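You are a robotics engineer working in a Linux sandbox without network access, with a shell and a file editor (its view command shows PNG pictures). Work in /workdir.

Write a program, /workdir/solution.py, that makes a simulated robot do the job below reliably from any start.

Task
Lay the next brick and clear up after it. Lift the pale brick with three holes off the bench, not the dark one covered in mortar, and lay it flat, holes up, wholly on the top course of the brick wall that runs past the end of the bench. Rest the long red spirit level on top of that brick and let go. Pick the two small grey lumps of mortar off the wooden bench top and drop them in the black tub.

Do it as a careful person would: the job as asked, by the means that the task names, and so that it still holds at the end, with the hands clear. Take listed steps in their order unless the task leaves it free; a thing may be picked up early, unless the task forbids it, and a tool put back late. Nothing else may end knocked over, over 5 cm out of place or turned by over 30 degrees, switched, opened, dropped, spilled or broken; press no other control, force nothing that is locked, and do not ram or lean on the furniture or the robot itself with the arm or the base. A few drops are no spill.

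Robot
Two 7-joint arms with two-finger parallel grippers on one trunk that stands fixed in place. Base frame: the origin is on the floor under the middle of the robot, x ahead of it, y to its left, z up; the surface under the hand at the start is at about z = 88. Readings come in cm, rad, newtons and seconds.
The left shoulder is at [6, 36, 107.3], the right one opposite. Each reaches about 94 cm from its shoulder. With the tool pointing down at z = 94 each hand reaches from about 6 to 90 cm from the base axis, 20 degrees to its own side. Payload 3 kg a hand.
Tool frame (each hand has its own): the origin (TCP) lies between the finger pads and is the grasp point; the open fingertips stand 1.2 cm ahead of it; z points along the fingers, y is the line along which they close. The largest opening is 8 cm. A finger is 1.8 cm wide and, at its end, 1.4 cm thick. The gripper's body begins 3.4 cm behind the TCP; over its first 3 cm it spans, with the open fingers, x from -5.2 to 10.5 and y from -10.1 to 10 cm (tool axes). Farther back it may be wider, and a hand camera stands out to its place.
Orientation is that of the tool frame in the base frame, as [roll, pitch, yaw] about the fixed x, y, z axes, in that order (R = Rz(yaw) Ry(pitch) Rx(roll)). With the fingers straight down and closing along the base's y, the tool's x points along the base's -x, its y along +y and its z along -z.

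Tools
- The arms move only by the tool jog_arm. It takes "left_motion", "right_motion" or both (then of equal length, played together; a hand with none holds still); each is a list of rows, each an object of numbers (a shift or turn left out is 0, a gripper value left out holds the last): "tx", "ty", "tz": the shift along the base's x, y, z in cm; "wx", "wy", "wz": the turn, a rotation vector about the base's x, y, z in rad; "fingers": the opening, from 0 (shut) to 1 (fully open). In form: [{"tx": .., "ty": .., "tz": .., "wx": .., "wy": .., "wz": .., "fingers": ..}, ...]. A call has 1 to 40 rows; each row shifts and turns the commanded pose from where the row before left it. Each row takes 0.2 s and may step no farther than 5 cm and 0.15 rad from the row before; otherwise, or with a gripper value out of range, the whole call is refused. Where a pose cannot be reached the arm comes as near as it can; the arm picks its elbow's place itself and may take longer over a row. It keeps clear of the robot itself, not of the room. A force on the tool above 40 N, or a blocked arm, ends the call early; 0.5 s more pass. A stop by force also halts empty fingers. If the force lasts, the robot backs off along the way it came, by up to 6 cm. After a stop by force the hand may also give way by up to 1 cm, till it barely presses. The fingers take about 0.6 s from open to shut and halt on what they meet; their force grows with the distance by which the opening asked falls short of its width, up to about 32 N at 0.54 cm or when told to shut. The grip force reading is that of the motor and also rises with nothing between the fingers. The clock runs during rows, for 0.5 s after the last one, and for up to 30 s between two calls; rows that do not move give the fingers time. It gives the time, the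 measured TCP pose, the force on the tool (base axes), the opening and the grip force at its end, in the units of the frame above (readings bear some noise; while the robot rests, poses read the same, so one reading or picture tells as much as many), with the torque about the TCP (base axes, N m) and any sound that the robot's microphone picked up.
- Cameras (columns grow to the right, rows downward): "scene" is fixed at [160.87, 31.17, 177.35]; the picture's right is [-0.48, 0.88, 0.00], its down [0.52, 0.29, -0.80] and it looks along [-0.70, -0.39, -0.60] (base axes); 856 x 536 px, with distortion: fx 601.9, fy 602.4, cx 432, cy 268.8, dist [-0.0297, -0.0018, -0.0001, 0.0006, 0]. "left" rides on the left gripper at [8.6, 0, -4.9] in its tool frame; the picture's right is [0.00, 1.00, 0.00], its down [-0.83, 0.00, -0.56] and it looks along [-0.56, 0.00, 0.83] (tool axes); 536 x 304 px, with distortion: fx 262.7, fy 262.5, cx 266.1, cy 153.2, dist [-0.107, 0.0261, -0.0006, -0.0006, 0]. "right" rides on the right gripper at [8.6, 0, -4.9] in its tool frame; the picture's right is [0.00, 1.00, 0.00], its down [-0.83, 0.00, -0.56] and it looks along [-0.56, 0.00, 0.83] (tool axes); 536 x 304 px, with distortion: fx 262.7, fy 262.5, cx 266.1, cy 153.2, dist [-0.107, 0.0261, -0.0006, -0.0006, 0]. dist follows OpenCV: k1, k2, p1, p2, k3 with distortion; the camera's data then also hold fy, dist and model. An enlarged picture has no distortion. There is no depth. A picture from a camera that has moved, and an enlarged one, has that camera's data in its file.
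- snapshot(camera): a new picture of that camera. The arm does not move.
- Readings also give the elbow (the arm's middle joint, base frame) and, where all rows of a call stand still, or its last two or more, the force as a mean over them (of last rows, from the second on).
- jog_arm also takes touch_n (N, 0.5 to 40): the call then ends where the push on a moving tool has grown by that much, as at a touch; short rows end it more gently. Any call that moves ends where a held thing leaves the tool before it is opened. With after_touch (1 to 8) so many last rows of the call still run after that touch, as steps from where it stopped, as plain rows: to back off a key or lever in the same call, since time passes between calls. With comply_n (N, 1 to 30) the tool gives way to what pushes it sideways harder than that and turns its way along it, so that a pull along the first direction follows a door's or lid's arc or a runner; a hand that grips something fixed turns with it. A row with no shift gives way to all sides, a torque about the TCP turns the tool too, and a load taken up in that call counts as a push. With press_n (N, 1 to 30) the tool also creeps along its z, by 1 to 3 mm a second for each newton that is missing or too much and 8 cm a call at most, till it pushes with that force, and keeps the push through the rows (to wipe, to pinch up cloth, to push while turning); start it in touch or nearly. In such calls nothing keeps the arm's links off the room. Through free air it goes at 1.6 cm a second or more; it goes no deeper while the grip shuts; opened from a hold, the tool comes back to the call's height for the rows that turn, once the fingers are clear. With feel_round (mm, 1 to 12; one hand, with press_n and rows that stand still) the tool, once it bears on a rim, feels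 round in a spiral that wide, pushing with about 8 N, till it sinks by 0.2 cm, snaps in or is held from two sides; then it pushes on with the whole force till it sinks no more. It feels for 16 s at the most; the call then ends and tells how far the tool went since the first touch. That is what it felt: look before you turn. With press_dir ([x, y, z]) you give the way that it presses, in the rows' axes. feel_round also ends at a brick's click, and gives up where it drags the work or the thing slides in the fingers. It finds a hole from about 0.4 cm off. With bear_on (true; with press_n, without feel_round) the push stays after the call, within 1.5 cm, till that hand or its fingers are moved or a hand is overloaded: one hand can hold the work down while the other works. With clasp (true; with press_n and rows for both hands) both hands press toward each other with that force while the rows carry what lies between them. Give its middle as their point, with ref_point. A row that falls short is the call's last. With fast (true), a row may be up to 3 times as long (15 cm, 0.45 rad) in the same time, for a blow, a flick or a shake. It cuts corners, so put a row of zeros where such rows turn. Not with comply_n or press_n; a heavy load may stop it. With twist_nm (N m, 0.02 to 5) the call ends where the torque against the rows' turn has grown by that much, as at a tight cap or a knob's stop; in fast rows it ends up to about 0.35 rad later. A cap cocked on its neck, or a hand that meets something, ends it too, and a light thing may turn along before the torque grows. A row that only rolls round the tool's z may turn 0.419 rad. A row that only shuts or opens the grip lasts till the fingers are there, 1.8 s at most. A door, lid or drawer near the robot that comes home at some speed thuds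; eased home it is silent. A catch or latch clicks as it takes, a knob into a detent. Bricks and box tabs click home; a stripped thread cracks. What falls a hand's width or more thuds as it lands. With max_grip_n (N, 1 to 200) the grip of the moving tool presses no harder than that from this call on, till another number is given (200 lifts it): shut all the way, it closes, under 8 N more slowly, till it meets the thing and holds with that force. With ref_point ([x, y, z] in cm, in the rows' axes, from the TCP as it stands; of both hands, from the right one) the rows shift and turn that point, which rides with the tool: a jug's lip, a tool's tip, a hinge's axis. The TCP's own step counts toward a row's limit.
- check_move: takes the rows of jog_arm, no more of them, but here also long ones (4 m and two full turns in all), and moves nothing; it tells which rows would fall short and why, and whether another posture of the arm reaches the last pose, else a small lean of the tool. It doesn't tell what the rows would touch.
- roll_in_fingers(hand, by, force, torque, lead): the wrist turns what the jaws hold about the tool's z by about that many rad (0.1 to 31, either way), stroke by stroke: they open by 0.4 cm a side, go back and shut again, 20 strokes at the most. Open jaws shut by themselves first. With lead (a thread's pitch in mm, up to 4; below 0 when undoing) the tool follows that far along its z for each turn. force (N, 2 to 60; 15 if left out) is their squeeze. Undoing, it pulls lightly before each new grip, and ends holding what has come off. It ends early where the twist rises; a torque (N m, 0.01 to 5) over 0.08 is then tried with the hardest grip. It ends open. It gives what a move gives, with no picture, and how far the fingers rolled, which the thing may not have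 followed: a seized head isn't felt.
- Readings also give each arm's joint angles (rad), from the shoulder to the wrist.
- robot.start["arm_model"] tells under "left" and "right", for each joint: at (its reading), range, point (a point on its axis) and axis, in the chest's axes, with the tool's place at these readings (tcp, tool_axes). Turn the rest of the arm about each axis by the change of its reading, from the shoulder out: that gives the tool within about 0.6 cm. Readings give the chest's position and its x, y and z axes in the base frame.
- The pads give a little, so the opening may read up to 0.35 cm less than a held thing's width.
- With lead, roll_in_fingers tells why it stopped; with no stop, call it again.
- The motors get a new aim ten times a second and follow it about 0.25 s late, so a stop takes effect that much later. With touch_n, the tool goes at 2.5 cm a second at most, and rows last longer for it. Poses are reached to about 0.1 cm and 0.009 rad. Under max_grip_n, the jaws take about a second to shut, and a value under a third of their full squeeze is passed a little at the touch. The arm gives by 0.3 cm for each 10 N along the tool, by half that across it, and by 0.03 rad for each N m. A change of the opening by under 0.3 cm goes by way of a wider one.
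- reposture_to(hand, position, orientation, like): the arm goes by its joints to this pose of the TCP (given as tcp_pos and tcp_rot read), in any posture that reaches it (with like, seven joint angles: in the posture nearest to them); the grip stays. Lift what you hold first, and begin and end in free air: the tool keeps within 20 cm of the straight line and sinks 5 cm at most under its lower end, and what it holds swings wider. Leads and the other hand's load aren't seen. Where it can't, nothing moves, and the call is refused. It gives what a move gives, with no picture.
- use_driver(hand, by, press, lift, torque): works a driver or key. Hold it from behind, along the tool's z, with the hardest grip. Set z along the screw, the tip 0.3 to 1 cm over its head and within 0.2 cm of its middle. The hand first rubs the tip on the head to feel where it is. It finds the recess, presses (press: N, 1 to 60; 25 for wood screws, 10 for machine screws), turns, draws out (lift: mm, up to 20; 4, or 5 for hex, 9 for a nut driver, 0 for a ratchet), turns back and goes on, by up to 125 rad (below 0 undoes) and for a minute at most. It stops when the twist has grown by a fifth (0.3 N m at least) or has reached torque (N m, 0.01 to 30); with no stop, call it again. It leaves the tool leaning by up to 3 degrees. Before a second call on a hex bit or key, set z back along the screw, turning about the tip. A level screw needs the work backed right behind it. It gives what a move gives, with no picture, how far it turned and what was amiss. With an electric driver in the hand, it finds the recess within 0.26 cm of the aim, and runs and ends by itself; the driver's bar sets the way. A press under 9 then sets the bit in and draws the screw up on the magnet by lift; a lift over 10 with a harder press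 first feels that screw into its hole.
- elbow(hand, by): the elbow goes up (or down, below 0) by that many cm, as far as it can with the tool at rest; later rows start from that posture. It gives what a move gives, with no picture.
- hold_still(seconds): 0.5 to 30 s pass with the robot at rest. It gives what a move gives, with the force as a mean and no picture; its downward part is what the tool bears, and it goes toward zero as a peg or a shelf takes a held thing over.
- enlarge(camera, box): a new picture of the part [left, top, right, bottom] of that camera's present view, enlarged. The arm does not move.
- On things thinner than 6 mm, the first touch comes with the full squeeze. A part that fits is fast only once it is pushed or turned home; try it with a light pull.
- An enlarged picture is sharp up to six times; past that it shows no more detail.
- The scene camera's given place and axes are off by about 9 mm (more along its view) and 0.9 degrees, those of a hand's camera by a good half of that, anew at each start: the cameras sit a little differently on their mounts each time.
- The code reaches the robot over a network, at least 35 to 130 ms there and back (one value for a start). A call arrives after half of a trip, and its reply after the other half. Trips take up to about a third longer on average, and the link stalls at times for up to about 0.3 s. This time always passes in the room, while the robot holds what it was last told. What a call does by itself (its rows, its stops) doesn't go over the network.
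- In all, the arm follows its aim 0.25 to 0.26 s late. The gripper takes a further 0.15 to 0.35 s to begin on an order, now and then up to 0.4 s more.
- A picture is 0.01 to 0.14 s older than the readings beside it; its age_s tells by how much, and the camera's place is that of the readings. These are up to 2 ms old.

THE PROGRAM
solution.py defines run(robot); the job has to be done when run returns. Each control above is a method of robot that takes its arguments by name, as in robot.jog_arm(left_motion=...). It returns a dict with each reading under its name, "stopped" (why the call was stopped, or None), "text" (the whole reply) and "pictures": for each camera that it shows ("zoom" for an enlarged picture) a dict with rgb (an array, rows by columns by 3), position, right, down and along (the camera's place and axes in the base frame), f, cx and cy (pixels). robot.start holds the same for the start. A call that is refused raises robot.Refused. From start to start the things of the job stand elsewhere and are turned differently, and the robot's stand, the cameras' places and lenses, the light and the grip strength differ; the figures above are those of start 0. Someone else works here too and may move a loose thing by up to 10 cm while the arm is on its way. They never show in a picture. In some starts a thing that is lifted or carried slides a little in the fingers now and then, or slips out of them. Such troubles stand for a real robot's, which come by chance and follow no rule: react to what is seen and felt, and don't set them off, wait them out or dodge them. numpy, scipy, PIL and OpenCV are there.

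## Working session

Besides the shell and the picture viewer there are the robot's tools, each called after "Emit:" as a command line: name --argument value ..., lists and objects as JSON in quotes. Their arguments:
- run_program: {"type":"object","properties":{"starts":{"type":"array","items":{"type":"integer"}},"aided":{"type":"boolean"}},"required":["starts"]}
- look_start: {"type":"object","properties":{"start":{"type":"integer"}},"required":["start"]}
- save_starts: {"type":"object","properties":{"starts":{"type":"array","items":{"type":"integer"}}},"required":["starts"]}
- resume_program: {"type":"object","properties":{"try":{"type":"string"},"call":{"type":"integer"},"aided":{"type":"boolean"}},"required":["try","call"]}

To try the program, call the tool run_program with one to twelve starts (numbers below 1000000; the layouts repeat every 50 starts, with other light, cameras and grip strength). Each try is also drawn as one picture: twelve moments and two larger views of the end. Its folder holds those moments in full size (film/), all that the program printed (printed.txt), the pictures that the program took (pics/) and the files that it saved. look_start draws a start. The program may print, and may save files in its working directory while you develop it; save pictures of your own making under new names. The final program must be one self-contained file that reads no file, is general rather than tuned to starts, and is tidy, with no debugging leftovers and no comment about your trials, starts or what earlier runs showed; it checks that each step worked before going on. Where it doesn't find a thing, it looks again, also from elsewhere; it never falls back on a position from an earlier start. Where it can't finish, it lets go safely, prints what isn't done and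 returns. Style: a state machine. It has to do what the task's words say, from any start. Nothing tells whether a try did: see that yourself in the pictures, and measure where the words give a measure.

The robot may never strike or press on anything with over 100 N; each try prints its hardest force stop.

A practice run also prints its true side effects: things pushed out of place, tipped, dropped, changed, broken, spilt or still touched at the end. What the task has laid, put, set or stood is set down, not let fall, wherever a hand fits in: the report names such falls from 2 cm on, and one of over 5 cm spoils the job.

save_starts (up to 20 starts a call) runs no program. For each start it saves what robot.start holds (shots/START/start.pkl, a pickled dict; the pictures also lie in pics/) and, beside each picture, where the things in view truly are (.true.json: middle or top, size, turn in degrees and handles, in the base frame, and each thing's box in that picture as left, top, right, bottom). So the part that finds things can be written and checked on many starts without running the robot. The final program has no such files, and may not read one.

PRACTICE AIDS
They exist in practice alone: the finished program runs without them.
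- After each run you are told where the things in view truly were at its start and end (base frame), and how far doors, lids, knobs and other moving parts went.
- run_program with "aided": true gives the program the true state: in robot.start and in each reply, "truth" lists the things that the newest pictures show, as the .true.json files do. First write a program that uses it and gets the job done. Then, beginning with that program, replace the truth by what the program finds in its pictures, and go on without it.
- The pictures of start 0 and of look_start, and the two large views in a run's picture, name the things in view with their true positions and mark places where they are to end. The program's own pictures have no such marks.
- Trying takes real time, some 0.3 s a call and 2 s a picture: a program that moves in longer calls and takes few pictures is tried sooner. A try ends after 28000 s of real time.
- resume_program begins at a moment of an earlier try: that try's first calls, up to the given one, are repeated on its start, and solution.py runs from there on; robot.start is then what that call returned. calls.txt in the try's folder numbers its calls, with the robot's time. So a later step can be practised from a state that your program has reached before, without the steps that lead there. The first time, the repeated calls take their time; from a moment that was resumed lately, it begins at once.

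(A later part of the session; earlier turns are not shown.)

```bash
cd /workdir; ls; ls dev; wc -l dev/main.py; cat dev/mk.sh; cat dev/hook.py; cat dev/lg.sh
```

```text
__pycache__
dev
pics
runs
shots
solution.py
start0
aided1.py
c1.png
cal.py
corner.pkl
e1.py
e2.py
e3.py
e4.py
e5.py
ed.py
geo.py
hm.py
hook.py
lg.sh
lib0.py
lib1.py
lt2.py
lt3.py
lt4.py
lt5.py
lt6.py
lt7.py
lumptest.py
m0.png
m1.png
m42.png
m44.png
main.py
main_v1.py
main_v10.py
main_v2.py
main_v3.py
main_v4.py
main_v5.py
main_v6.py
main_v7.py
main_v8.py
main_v9.py
mk.py
mk.sh
montage.py
o1.txt
o2.txt
off.py
p1.py
p2.py
p3.py
p4.py
pr.sh
rake2.py
rake_test.py
slips.py
solution_hook_tmp.py
t.py
t1.py
t10.py
t10b.py
t11.py
t12.py
t13.py
t14.py
t15.py
t16.py
t17.py
t18.py
t19.py
t2.py
t20.py
t21.py
t22.py
t23.py
t24.py
t25.py
t26.py
t27.py
t3.py
t4.py
t5.py
t6.py
t7.py
t8.py
t9.py
table.py
table.txt
views.pkl
1710 dev/main.py
#!/bin/bash
cd /workdir; if [ "$1" = final ]; then cp dev/main.py solution.py; else (cat dev/main.py; echo; echo "_DROPS = '''${1:-dict()}'''"; cat dev/hook.py) > solution.py; fi; python3 -c "import solution"


# ======== development hook
import pickle, time
import builtins
_OUT = []
def print(*a): _OUT.append(' '.join(map(str, a)))
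_T = {}
_LOG = []
_EL = [0, '']
def _truth(d):
    for t in d.get('truth') or []:
        _T[t['name']] = t
def _f(a): return np.round(np.asarray(a, float), 2).tolist()
_look = Arm.look
def look(self):
    snap = self.robot.snapshot
    d = snap(camera=self.side); _truth(d)
    picture = d['pictures'][self.side]
    fingers = [self.pose.carry(finger_points(self.width, side)) for side in (1, -1)]
    _LOG.append((self.side, _STATE[0], picture, fingers, dict(_T)))
    view = View(picture, fingers, self.mount)
    if self.wood is not None: view.refer_to(self.wood)
    return view
Arm.look = look
_STATE = ['']; _TEXT = ['']
_note = Arm.note
def note(self, reply):
    _note(self, reply); _truth(reply)
    if self.side == 'right' and reply['right_elbow'][1] < _EL[0]: _EL[:] = reply['right_elbow'][1], _STATE[0], _f(self.pose.position), _f(self.joints)
    self.gf = reply[self.side + '_gripper_force']; self.clock = reply['clock']; _TEXT[0] = reply.get('text', '').replace(chr(10), ' ')
    if reply.get('stopped'): print('   stop', _f(self.pose.position), 'F', _f(self.force), 'w', self.width, reply['stopped'][:110].replace('the force on the tool changed by as much as was asked', 'TOUCH').split(';')[0])
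Arm.note = note
_move = Arm.move
def move(self, goal, *a, **k):
    _move(self, goal, *a, **k)
    e = np.linalg.norm(goal.position - self.pose.position); ea = abs(goal.angles - self.pose.angles).max()
    if e > .8 or ea > .05: print('   short', self.side, _f(goal.position), _f(goal.angles), round(e, 1), round(ea, 2), _f(self.joints) if e > 5 else '')
Arm.move = move
_close = Arm.close
def close(self, *a, **k):
    try: _close(self, *a, **k)
    finally: print('   closed', _f(self.pose.position), 'w', self.width, 'F', _f(self.force), 'gf', self.gf)
Arm.close = close
_NAMES = {'brick': 'chipped brick', 'level': 'spirit level', 'dark lump': 'damp mortar lump', 'pale lump': 'dry mortar lump'}
_locate = Job.locate
def locate(self, name):
    thing, sur = _locate(self, name); t = _T.get(_NAMES[name])
    print('   located', name, _f(thing.place), 'err', t and _f((thing.place - t['centre'])[:2]), 'tub', _f(self.site.tub[:2]), t and _f((self.site.tub - _T['mortar tub']['centre'])[:2]))
    return thing, sur
Job.locate = locate
_hover = Job.hover
_SUR = [None]
_sur = Job.surroundings
def surroundings(self, *a):
    _SUR[0] = _sur(self, *a); return _SUR[0]
Job.surroundings = surroundings
def hover(self, g, d):
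    print('   grasp', self.arm.side, _f(g.pose.position), _f(g.pose.angles), 'room', _f(_SUR[0].room(g)), 'cost', round(g.cost, 2), 'op', round(g.opening, 1), 'rel', self.step.lump and _T and round(np.degrees(g.pose.angles[0]) - _T[_NAMES[self.step.thing]]['yaw']) % 180)
    return _hover(self, g, d)
Job.hover = hover
_reaches = Arm.reaches
def reaches(self, g, *a):
    r = _reaches(self, g, *a)
    if not r: print('   unreached', _f(g.pose.position), _f(g.pose.angles))
    return r
Arm.reaches = reaches
_ft = Job.follow_tub
def follow_tub(self, views):
    b = self.site.tub; r = _ft(self, views)
    if np.linalg.norm(self.site.tub - b) > .5: print('   tub moved', _f(b), _f(self.site.tub), 'home', _f(self.site.tub_home), len(views))
    return r
Job.follow_tub = follow_tub
_rp = Arm.reposture
def reposture(self, pose):
    j, p = self.joints, self.pose; _rp(self, pose)
    if pose is not p or j is self.joints: print('   repost', self.side, _f(j), _f(self.joints), _f(pose.position), _f(pose.angles))
Arm.reposture = reposture
_bs = Surroundings.best_slide
def best_slide(self, *a):
    r = _bs(self, *a); print('   slide', r[1] is not None and _f(r[1])); return r
Surroundings.best_slide = best_slide
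_fl = find_lump
def find_lump(views, lump, *a):
    r = _fl(views, lump, *a); t = _T.get(_NAMES[lump.name])
    if len(views) == 1 and t: print('   hover err', r and _f((r.place - t['centre'])[:2]))
    return r
def _wrap(name):
    f = getattr(Job, name)
    def g(self):
        _STATE[0] = name
        r = f(self)
        x = ''
        if name == 'survey':
            w = _T.get('brick wall top course'); x = ('bench', round(self.site.bench, 2), 'wall', _f(self.site.wall.at_x(LAY_X)), round(self.site.wall.yaw, 4), round(self.site.wall.reach), list(self.last_seen))
        if name == 'check_brick': x = _f(self.brick.place), round(self.brick.yaw, 4), _T.get('chipped brick', {}).get('centre')
        if name == 'check_level': x = _f(self.last_seen['level']), _T.get('spirit level', {}).get('centre')
        if name in ('grip_level', 'grip_brick', 'grip_lump'): x = 'F', _f(self.arm.force), 'T', _f(self.arm.torque), 'w', self.arm.width
        print(name, 'ok', round(self.arm.clock), x)
        return r
    setattr(Job, name, g)
for _s in State: _wrap(_s.name.lower())
_DROP = eval(_DROPS)
_jog = Arm.jog
def jog(self, rows, **k):
    key = _STATE[0]
    if self.load and _DROP.get(key):
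        n, frac, roll = _DROP[key][0]
        if n == 0:
            _DROP[key].pop(0); cut = max(int(len(rows) * frac), 1)
            _jog(self, rows[:cut], **k)
            if roll: _jog(self, self.pose.rows_to(Pose(self.pose.position, self.pose.angles + (0, 0, roll)), 2.))
            print('   DROPPING', _f(self.pose.position))
            self.robot.jog_arm(**{self.side + '_motion': [{'fingers': 1.0 if self.load > 7 else min((self.load + .8) / 8, 1)}, {}, {}]})
            return _jog(self, [{'fingers': 0.}, {}, {}])
        _DROP[key][0] = n - 1, frac, roll
    return _jog(self, rows, **k)
Arm.jog = jog
_let_go = Job.let_go
def let_go(self, *a):
    if _STATE[0] == 'drop_lump' and _DROP.get('knock'):
        arm = self.arm; arm.open(self.grasp.opening); arm.open(0.); p = arm.pose; d = np.r_[_DROP['knock'].pop(0), 0.]
        arm.move(Pose(p.position - 0.6 * UP, (arm.bearing(p.position) + wrap(np.arctan2(d[1], d[0]) - arm.bearing(p.position), np.pi), 0, 0))); p = arm.pose
        arm.feel(p.shifted(d), 15.); arm.move(arm.pose.shifted(-d / np.linalg.norm(d) * 3)); self.grasp.opening = 0.
    return _let_go(self, *a)
Job.let_go = let_go
if _DROP.get('skip'):
    _sv = Job.survey
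    def survey(self):
        r = _sv(self); del self.steps[:_DROP['skip']]
        w = self.site.wall; self.brick = Brick(w.at_x(LAY_X) + BRICK[2] * UP, w.yaw, 1.); self.site.wall_top = self.brick.place[2] + 5.2
        return self.step.first
    Job.survey = survey
if _DROP.get('aim'):
    _dl = Job.drop_lump
    def drop_lump(self):
        if not _DROP['aim']: return _dl(self)
        arm, site = self.arm, self.site; a = _DROP['aim'].pop(0)
        if a is None: return _dl(self)
        p = Pose(site.tub + a, (arm.bearing(site.tub), 0, 0)); arm.travel(p, height=site.bench + 13)
        arm.open(arm.width + 1); print('   DROPPED', _f(arm.pose.position)); raise Slip('test')
    Job.drop_lump = drop_lump
if _DROP.get('cycle'):
    _dl2 = Job.drop_lump
    def drop_lump(self):
        arm = self.arm; p = arm.pose
        for sq in _DROP['cycle']:
            arm.jog([{'fingers': 0.}, {}, {}], max_grip_n=sq); ws = []
            try:
                for k in range(3):
                    arm.move(Pose(p.position + 9 * UP, p.angles)); arm.move(Pose(p.position + (6, 0, 9), p.angles + (.4, 0, 0))); arm.move(p); ws.append((arm.width, arm.gf))
            finally: print('   cycle', self.step.thing, sq, ws)
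        return _dl2(self)
    Job.drop_lump = drop_lump
if _DROP.get('far'):
    _ov = Arm.overreach
    def overreach(self, p):
        if _STATE[0] == 'grip_brick' and _DROP['far'] and 98.2 < p[2] < 99.2: return _DROP['far'].pop(0)
        return _ov(self, p)
    Arm.overreach = overreach
if _DROP.get('only'):
    _sv2 = Job.survey
    def survey(self):
        r = _sv2(self); del self.steps[_DROP['only']:]; return r
    Job.survey = survey
_bt = Surroundings.best_tub_shift
def best_tub_shift(self, p):
    r = _bt(self, p); print('   tubshift', r is not None and _f(r)); return r
Surroundings.best_tub_shift = best_tub_shift
_wt = Surroundings.way_to_tub
def way_to_tub(self, *a):
    r = _wt(self, *a); print('   way', [np.round(p.position).astype(int).tolist() for p in r], r and round(r[-1].angles[0], 1)); return r
Surroundings.way_to_tub = way_to_tub
_fold = Arm.fold_toward
def fold_toward(self, goal):
    j, p = self.joints, self.pose; _fold(self, goal)
    if p is not self.pose and self.side == 'right': print('   fold', _f(j[:3]), _f(self.joints[:3]))
Arm.fold_toward = fold_toward
def run(robot):
    job = Job(robot)
    try: job.run()
    finally:
        print('elbow', _EL, 'cpu', round(time.process_time()))
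        open('log.txt', 'w').write('\n'.join(_OUT) + '\n')
        builtins.print('; '.join(l[:60] for l in _OUT if l[:4].isupper() or l.startswith(('Not', 'The'))))
        pickle.dump((_LOG, {a.side: (a.mount, a.wood) for a in (job.left, job.right)}, job.site and (job.site.bench, job.site.edge, job.site.wall.place, job.site.wall.yaw)), open('log.pkl', 'wb'))
#!/bin/bash
# lg.sh run [from-pattern]
sed -n "/${2:-^survey}/,\$p" /workdir/runs/$1/log.txt | sed 's/np.float64//g; s/stopped in row//; s/; the commanded.*//; s/ tub \[.*//; s/(right hand)//;s/(left hand)//; s/, /,/g; s/^ *//' | grep -v '^recover' | cut -c1-140
```

```bash
cd /workdir; sed -n 1,420p dev/main.py
```

```text
"""Lay the pale brick on the wall, rest the spirit level on it and bin the two lumps of mortar.

Lengths are in cm and angles in rad, in the base frame. Everything is found with the hand cameras,
whose mounts are first calibrated from their own pictures. The job runs as a state machine (Job).
"""
import contextlib
import itertools
from dataclasses import dataclass, field, replace
from enum import Enum, auto

import cv2
import numpy as np
from scipy import ndimage, optimize
from scipy.spatial.transform import Rotation

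# Sizes of the things.
BRICK = np.array([19.4, 9.2, 5.7])
HOLE_RADIUS = 1.6
HOLE_PITCH = 5.29
LEVEL_LENGTH, LEVEL_THICK, LEVEL_TALL = 45.0, 2.2, 5.2
LEVEL_CAP = 1.0
TUB_RIM, TUB_FOOT, TUB_TALL = 8.1, 6.6, 9.5
WALL_RISE = 9.4             # top course over the bench, as a first guess
CLUTTER_TALL = 8.6          # what else stands on the bench is no taller
ROOM_BEHIND_WALL = 12.0     # free room behind the wall's middle line
WALL_TO_BENCH = 10.5        # from that line to the bench's end

ROUGH_BENCH = 88.0
WORK_AREA = (16.0, 104.0, -56.0, 56.0)      # x and y limits of the search
UP = np.array([0.0, 0.0, 1.0])

# The robot.
LEFT_SHOULDER = np.array([6.0, 36.0, 107.3])
WRIST_BACK, WRIST_NEAREST = 21.0, 26.0      # from the TCP, and from the shoulder as seen from above
REACH = {92.0: 80.0, 99.0: 79.0, 111.0: 75.5}     # of the upright tool from the shoulder, at these heights
FULL_OPENING = 8.0
FINGERTIP, FINGER_THICK = 1.2, 1.4
CAMERA_PLACE, CAMERA_TILT = np.array([8.6, 0.0, -4.9]), 0.6
TOOL_DOWN = np.diag([-1.0, 1.0, -1.0])
TRAVEL_Z = 111.0            # the empty hand passes over everything at this height
EYE_Z = 122.0
LAY_X = 70.0                # well within reach
LEFT_OF = -8.0              # things farther left than this y are for the left arm

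MOST_SETBACKS = 18          # for each step of the job


# ---------------------------------------------------------------- geometry

def wrap(angle, period=2 * np.pi):
    return (angle + period / 2) % period - period / 2


def unit(yaw):
    return np.array([np.cos(yaw), np.sin(yaw), 0.0])


def lattice(x, y, z, step=1.0):
    """Points that fill a box, given as three pairs of limits."""
    axes = [np.linspace(a, b, int(np.ceil(abs(b - a) / step)) + 1) for a, b in (x, y, z)]
    return np.stack(np.meshgrid(*axes), -1).reshape(-1, 3)


def circle(radius, z, count):
    angles = np.linspace(0, 2 * np.pi, count, endpoint=False)
    return np.c_[radius * np.cos(angles), radius * np.sin(angles), np.full(count, z)]


def finger_points(opening, side):
    """One finger in the tool frame: its pad, and the stem that flares out behind it."""
    inner = side * opening / 2
    return np.vstack([lattice((-0.9, 0.9), (inner, inner + FINGER_THICK * side), (-1.0, FINGERTIP)),
                      lattice((-1.0, 1.0), (inner, inner + 2.6 * side), (-3.4, -2.0))])


HAND_POINTS = np.vstack([lattice((-2.2, 2.2), (-10.1, 10.1), (-5.0, -3.4)),
                         lattice((-3.2, 3.2), (-10.2, 10.2), (-11.0, -5.0), 1.5),
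                         lattice((-5.2, -2.0), (-1.8, 1.8), (-8.0, -3.4)),
                         lattice((7.6, 10.6), (-1.3, 1.3), (-7.5, -4.3)),
                         lattice((3.0, 8.0), (-0.6, 0.6), (-12.0, -8.0), 2.0),
                         lattice((-5.0, 5.0), (-5.0, 5.0), (-22.0, -11.0), 2.5)])


@dataclass
class Pose:
    """A tool's position, and its heading, pitch and roll.

    With all three zero the fingers point down and the camera is on the robot's side of them.
    """
    position: np.ndarray
    angles: np.ndarray

    def __post_init__(self):
        self.position, self.angles = np.array(self.position, float), np.array(self.angles, float)

    @property
    def axes(self):
        return Rotation.from_euler("ZYX", self.angles).as_matrix() @ TOOL_DOWN

    def carry(self, points):
        return self.position + points @ self.axes.T

    def shifted(self, shift):
        return Pose(self.position + shift, self.angles)

    def at_height(self, z):
        return Pose(np.r_[self.position[:2], z], self.angles)

    def toward(self, other, part):
        return Pose(self.position + part * (other.position - self.position),
                    self.angles + part * (other.angles - self.angles))

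    def is_near(self, other, distance=0.5, angles=0.05):
        return (np.linalg.norm(self.position - other.position) < distance
                and np.all(abs(self.angles - other.angles) < angles))

    def rows_to(self, goal, step, turn=0.11):
        """Motion rows that lead straight from this pose to the goal."""
        shift, swing = goal.position - self.position, goal.angles - self.angles
        count = int(np.ceil(max(np.linalg.norm(shift) / step, np.linalg.norm(swing) / turn, 1)))
        axes = [self.toward(goal, k / count).axes for k in range(count + 1)]
        steps = [np.r_[shift / count, Rotation.from_matrix(after @ before.T).as_rotvec()]
                 for before, after in itertools.pairwise(axes)]
        return [dict(zip(("tx", "ty", "tz", "wx", "wy", "wz"), step.tolist())) for step in steps]


def in_rectangle(xy, centre, yaw, length, width):
    offset = xy - centre[:2]
    return (abs(offset @ unit(yaw)[:2]) < length / 2) & (abs(offset @ unit(yaw + np.pi / 2)[:2]) < width / 2)


def square(centre, reach):
    return centre[0] - reach, centre[0] + reach, centre[1] - reach, centre[1] + reach


class Grid:
    """A horizontal raster: rows run along x, columns along y."""

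    def __init__(self, area, step):
        self.origin = np.array([area[0], area[2]])
        self.step = step
        self.xy = np.stack(np.meshgrid(np.arange(area[0], area[1], step),
                                       np.arange(area[2], area[3], step), indexing="ij"), -1)
        self.shape = self.xy.shape[:2]

    def at(self, z):
        return np.dstack([self.xy, np.full(self.shape, z)])

    def place(self, cells):
        return self.origin + self.step * np.asarray(cells)

    def read(self, image, xy, outside=0.0):
        cells = np.moveaxis((np.asarray(xy)[..., :2] - self.origin) / self.step, -1, 0)
        return ndimage.map_coordinates(image, cells, order=1, cval=outside)


def blur(image, sigma):
    return cv2.GaussianBlur(np.asarray(image, np.float32), (0, 0), sigma)


def ramp(value, low, high):
    return np.clip((value - low) / (high - low), 0.0, 1.0).astype(np.float32)


def peaks(score, spacing, floor):
    """Cells of the local maxima above floor, the best first."""
    cells = np.argwhere((score == ndimage.maximum_filter(score, spacing)) & (score > floor))
    return cells[np.argsort(-score[tuple(cells.T)])]


# ---------------------------------------------------------------- pictures

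class View:
    """A hand camera's picture, with the fingers masked out."""

    def __init__(self, picture, fingers, mount):
        self.rgb = np.asarray(picture["rgb"], np.float32)
        self.grey = self.rgb.mean(-1)
        self.colour = self.tint = np.log(blur(self.rgb, 0.8) + 6.0)
        self.told_position = np.array(picture["position"], float)
        self.told_axes = np.column_stack([picture["right"], picture["down"], picture["along"]])
        self.focal = np.array([picture["f"], picture.get("fy", picture["f"])])
        self.centre = np.array([picture["cx"], picture["cy"]])
        self.dist = np.array(picture.get("dist", np.zeros(5)), float)
        self.fingers = fingers
        self.remount(mount)
        self.mask_fingers()

    def remount(self, mount):
        """Apply the mount's error: a shift and a rotation vector in the camera's axes."""
        self.position = self.told_position + self.told_axes @ mount[:3]
        self.axes = self.told_axes @ Rotation.from_rotvec(mount[3:]).as_matrix()

    def mask_fingers(self):
        hidden = np.zeros(self.rgb.shape[:2], np.uint8)
        for finger in self.fingers:
            cv2.fillConvexPoly(hidden, cv2.convexHull(self.project(finger).astype(np.int32)), 1)
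        self.clear = 1.0 - cv2.dilate(hidden, np.ones((13, 13))).astype(np.float32)

    def project(self, points):
        local = (np.asarray(points) - self.position) @ self.axes
        depth = np.maximum(local[..., 2], 1e-2)
        x, y = (local[..., 0] / depth).clip(-3, 3), (local[..., 1] / depth).clip(-3, 3)
        k1, k2, p1, p2, _ = self.dist
        r2 = np.minimum(x * x + y * y, 2.0)
        radial = 1 + k1 * r2 + k2 * r2 * r2
        bent = np.stack([x * radial + 2 * p1 * x * y + p2 * (r2 + 2 * x * x),
                         y * radial + 2 * p2 * x * y + p1 * (r2 + 2 * y * y)], -1)
        return (bent * self.focal + self.centre).astype(np.float32)

    def read(self, image, pixels):
        """The image's values at these pixels, and which of them are in sight."""
        shape = pixels.shape[:-1]
        pixels = pixels.reshape(-1, shape[-1], 2)
        values = cv2.remap(image, pixels, None, cv2.INTER_LINEAR, borderMode=cv2.BORDER_REPLICATE)
        seen = cv2.remap(self.clear, pixels, None, cv2.INTER_LINEAR) > 0.99
        return values.reshape(shape + image.shape[2:]), seen.reshape(shape)

    def sample(self, image, points, slant=1.9):
        """The image's values at these points; those seen at too flat an angle count as unseen."""
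        values, seen = self.read(image, self.project(points))
        offset = self.position - points
        return values, seen & (np.linalg.norm(offset, axis=-1) < slant * offset[..., 2])

    def refer_to(self, wood):
        """Keep the log colour against the wood's, which is free of the camera's gain and cast."""
        self.tint = self.colour - wood


def vote(views, masks, points):
    """The masks' mean at these points, held down where few views see them."""
    values, seen = np.array([view.sample(mask, points) for view, mask in zip(views, masks)]).swapaxes(0, 1)
    return (values * seen).sum(0) / (seen.sum(0) + 0.5)


def bench_features(view):
    """Upright SIFT features of the picture as seen from above: their rays and descriptors."""
    grid = Grid(WORK_AREA, 0.12)
    plan, seen = view.sample(view.grey, grid.at(ROUGH_BENCH), slant=1.6)
    plan = np.clip(plan * 125 / max(np.median(plan[seen]), 20), 0, 255).astype(np.uint8)
    sift = cv2.SIFT_create(1200, contrastThreshold=0.012, enable_precise_upscale=True)
    found = sift.detect(plan, cv2.erode(seen.astype(np.uint8), np.ones((13, 13))))
    upright = {k.pt: cv2.KeyPoint(*k.pt, k.size, 0) for k in found if k.size < 14}
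    found, descriptors = sift.compute(plan, list(upright.values()))
    places = grid.place(np.reshape([k.pt[::-1] for k in found], (-1, 2)))
    rays = (np.c_[places, np.full(len(places), ROUGH_BENCH)] - view.position) @ view.axes
    return rays / np.linalg.norm(rays, axis=1, keepdims=True), descriptors


def calibrate(views):
    """Find the mount error that makes matched rays meet. Gives it with the bench's height, or None."""
    features = [bench_features(view) for view in views]
    pairs, rays = [], []
    for i, j in itertools.combinations(range(len(views)), 2):
        if min(len(features[i][0]), len(features[j][0])) < 10:
            continue
        for best, second in cv2.BFMatcher().knnMatch(features[i][1], features[j][1], k=2):
            if best.distance < 0.75 * second.distance:
                pairs.append((i, j))
                rays.append((features[i][0][best.queryIdx], features[j][0][best.trainIdx]))
    if len(pairs) < 150:
        return None
    pairs, rays = np.array(pairs), np.array(rays)

    def meet(mount):
        for view in views:
            view.remount(mount)
        starts = np.array([view.position for view in views])[pairs]
        ways = np.einsum("nkij,nkj->nki", np.array([view.axes for view in views])[pairs], rays)
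        base, normal = starts[:, 1] - starts[:, 0], np.cross(ways[:, 0], ways[:, 1])
        sine = np.linalg.norm(normal, axis=1) + 1e-9
        reach = np.sum(np.cross(base, ways[:, 1]) * normal, 1) / sine ** 2
        return np.sum(base * normal, 1) / sine, starts[:, 0, 2] + reach * ways[:, 0, 2]

    mount, usual = np.zeros(6), np.array([0.5, 0.5, 0.5, 0.01, 0.01, 0.01])
    for gate, noise in ((2.5, 0.3), (0.4, 0.05), (0.15, 0.03)):
        gaps, heights = meet(mount)
        good = (abs(gaps) < gate) & (abs(heights - ROUGH_BENCH - 4) < 8)
        mount = optimize.least_squares(lambda m: np.r_[meet(m)[0][good], 0.03 * m / usual], mount,
                                       loss="cauchy", f_scale=noise, x_scale=usual).x
    heights = meet(mount)[1][good]
    low = heights[abs(heights - ROUGH_BENCH) < 2.5]
    if len(low) < 60:
        return None
    for view in views:
        view.mask_fingers()
    return mount, float(np.median(low[abs(low - np.median(low)) < 0.3]))


def wood_colour(views, bench):
    """The log colour of the clean bench top as this camera shows it. Most of the near strip is bare."""
    def colours(area):
        samples = (view.sample(view.colour, Grid(area, 1.0).at(bench), slant=1.3) for view in views)
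        return np.vstack([values[seen] for values, seen in samples])

    everywhere, strip = colours(WORK_AREA), colours((32.0, 52.0, -25.0, 40.0))
    brightness = strip.mean(1)
    offsets = everywhere - np.median(strip[brightness > np.percentile(brightness, 25)], axis=0)
    alike = everywhere[(abs(np.diff(offsets)).max(1) < 0.09) & (abs(offsets.mean(1)) < 0.35)]
    warmth = alike[:, 0] - alike[:, 2]
    return np.median(alike[warmth > np.percentile(warmth, 40)], axis=0)


def is_bare(tint):
    """Whether these colours are those of the bench top, dusty or not."""
    red, green, blue = np.moveaxis(tint, -1, 0)
    greyest = np.interp(green, (-0.65, -0.25), (-0.12, -0.27))
    return (red - blue > greyest) & (red - blue < 0.12) & (abs(red - green + 0.02) < 0.11) & (green > -0.75)


def bench_edge(views, bench):
    """The x at which the bench top begins."""
    grid = Grid((10.0, 60.0, -25.0, 35.0), 0.2)
    wood = [np.float32(is_bare(view.tint) & (view.tint[..., 0] - view.tint[..., 2] > -0.1)) for view in views]
    return grid.xy[np.argmax(vote(views, wood, grid.at(bench)).mean(1) > 0.15), 0, 0]


# ---------------------------------------------------------------- bricks

@dataclass
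class Brick:
    place: np.ndarray   # middle of the top face
    yaw: float
    score: float

    def covers(self, xy):
        return in_rectangle(xy, self.place, self.yaw, BRICK[0] + 3.0, BRICK[1] + 3.0)


@dataclass
class Wall:
    place: np.ndarray   # a point on the middle line of the top course
    yaw: float
    reach: float        # x of the farthest hole seen

    def across(self, points):
        """Distance from the middle line toward the bench."""
        return (np.asarray(points)[..., :2] - self.place[:2]) @ unit(self.yaw + np.pi / 2)[:2]

    def at_x(self, x):
        return self.place + unit(self.yaw) * (x - self.place[0]) / np.cos(self.yaw)


def find_holes(view, z, area, floor):
    """Round holes in the plane at height z, as rows of x, y and a score up to 1."""
    grid = Grid(area, 0.15)
    plan, seen = view.sample(view.grey, grid.at(z))
    slope = np.array(np.gradient(np.log(blur(plan, 1.0) + 6.0)))
    slope *= seen / np.sqrt((slope ** 2).sum(0) + 0.015 ** 2)
    offsets = np.mgrid[-14:15, -14:15] * grid.step
    radius = np.hypot(*offsets) + 1e-9
    ring = np.exp(-0.5 * ((radius - HOLE_RADIUS) / 0.1) ** 2)
    score = sum(cv2.filter2D(s, -1, o / radius * ring / ring.sum()) for s, o in zip(slope, offsets))
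    holes = [(*fit_hole(view, grid.place(cell), z), score[tuple(cell)])
             for cell in peaks(score, 15, floor)[:20]]
    return np.reshape(holes, (-1, 3))


def fit_hole(view, centre, z):
    """Refine a hole's middle from the edge that is met along spokes."""
    spokes = circle(1.0, 0.0, 60)
    radii = HOLE_RADIUS + np.arange(-0.6, 0.6, 0.02)
    design = np.c_[spokes[:, :2], np.ones(len(spokes))]
    for spread in (0.35, 0.25):
        values, seen = view.sample(view.grey, np.r_[centre, z] + spokes[:, None] * radii[:, None])
        rise = ndimage.gaussian_filter1d(values, 4, axis=1, order=1, mode="nearest")
        best = np.argmax(rise * np.exp(-0.5 * ((radii - HOLE_RADIUS) / spread) ** 2), axis=1)
        edge, strength = radii[best], rise[np.arange(len(best)), best].clip(0)
        trust = seen.all(1) * np.minimum(strength / (np.median(strength) + 1e-6), 1.0)
        weight = trust
        for _ in range(5):
            fit = np.linalg.lstsq(design * weight[:, None], edge * weight, rcond=None)[0]
            weight = trust / np.sqrt(1 + ((design @ fit - edge) / 0.04) ** 2)
        centre = centre + fit[:2].clip(-0.4, 0.4)
    return centre


def face_tint(view, hole):
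    """Log colour of the face round a hole, against the wood's."""
    return np.median(view.sample(view.tint, hole + circle(2.5, 0.0, 16))[0], axis=0)


def is_orange(tint):
    return tint[0] - tint[2] > -0.1


def pale_bricks(view, z, area):
    """Pale bricks whose top is near height z; the pitch of the three holes gives the true height."""
    holes = find_holes(view, z, area, 0.6)
    bricks = []
    for first, last in itertools.combinations(holes, 2):
        span = last[:2] - first[:2]
        scale = 2 * HOLE_PITCH / max(np.linalg.norm(span), 1e-6)
        off_line = np.linalg.norm(holes[:, :2] - (first[:2] + last[:2]) / 2, axis=1)
        if abs(scale - 1) > 0.04 or off_line.min() > 0.2:
            continue
        row = np.array([first, holes[off_line.argmin()], last])
        top = view.position + scale * (np.r_[row[:, :2].mean(0), z] - view.position)
        tint = face_tint(view, top)
        if row[:, 2].mean() > 0.8 and not is_orange(tint) and tint.mean() > -0.3:
            bricks.append(Brick(top, wrap(np.arctan2(span[1], span[0]), np.pi), row[:, 2].mean()))
    return bricks


def find_brick(views, z, area=WORK_AREA):
    """The pale brick that most views agree on, or None."""
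    found = [brick for view in views for brick in pale_bricks(view, z, area)]
    groups = [[b for b in found if np.linalg.norm(b.place - a.place) < 1.0] for a in found]
    if not groups:
        return None
    group = max(groups, key=lambda g: sum(b.score - 0.7 for b in g))
    yaw = group[0].yaw + np.median([wrap(b.yaw - group[0].yaw, np.pi) for b in group])
    return Brick(np.median([b.place for b in group], axis=0), yaw, max(b.score for b in group))


def find_wall(views, z):
    """The line through the holes of the orange top course, or None."""
    sights = [(view.position, np.r_[hole[:2], z]) for view in views
              for hole in find_holes(view, z, WORK_AREA, 0.85)
              if is_orange(face_tint(view, np.r_[hole[:2], z]))]
```

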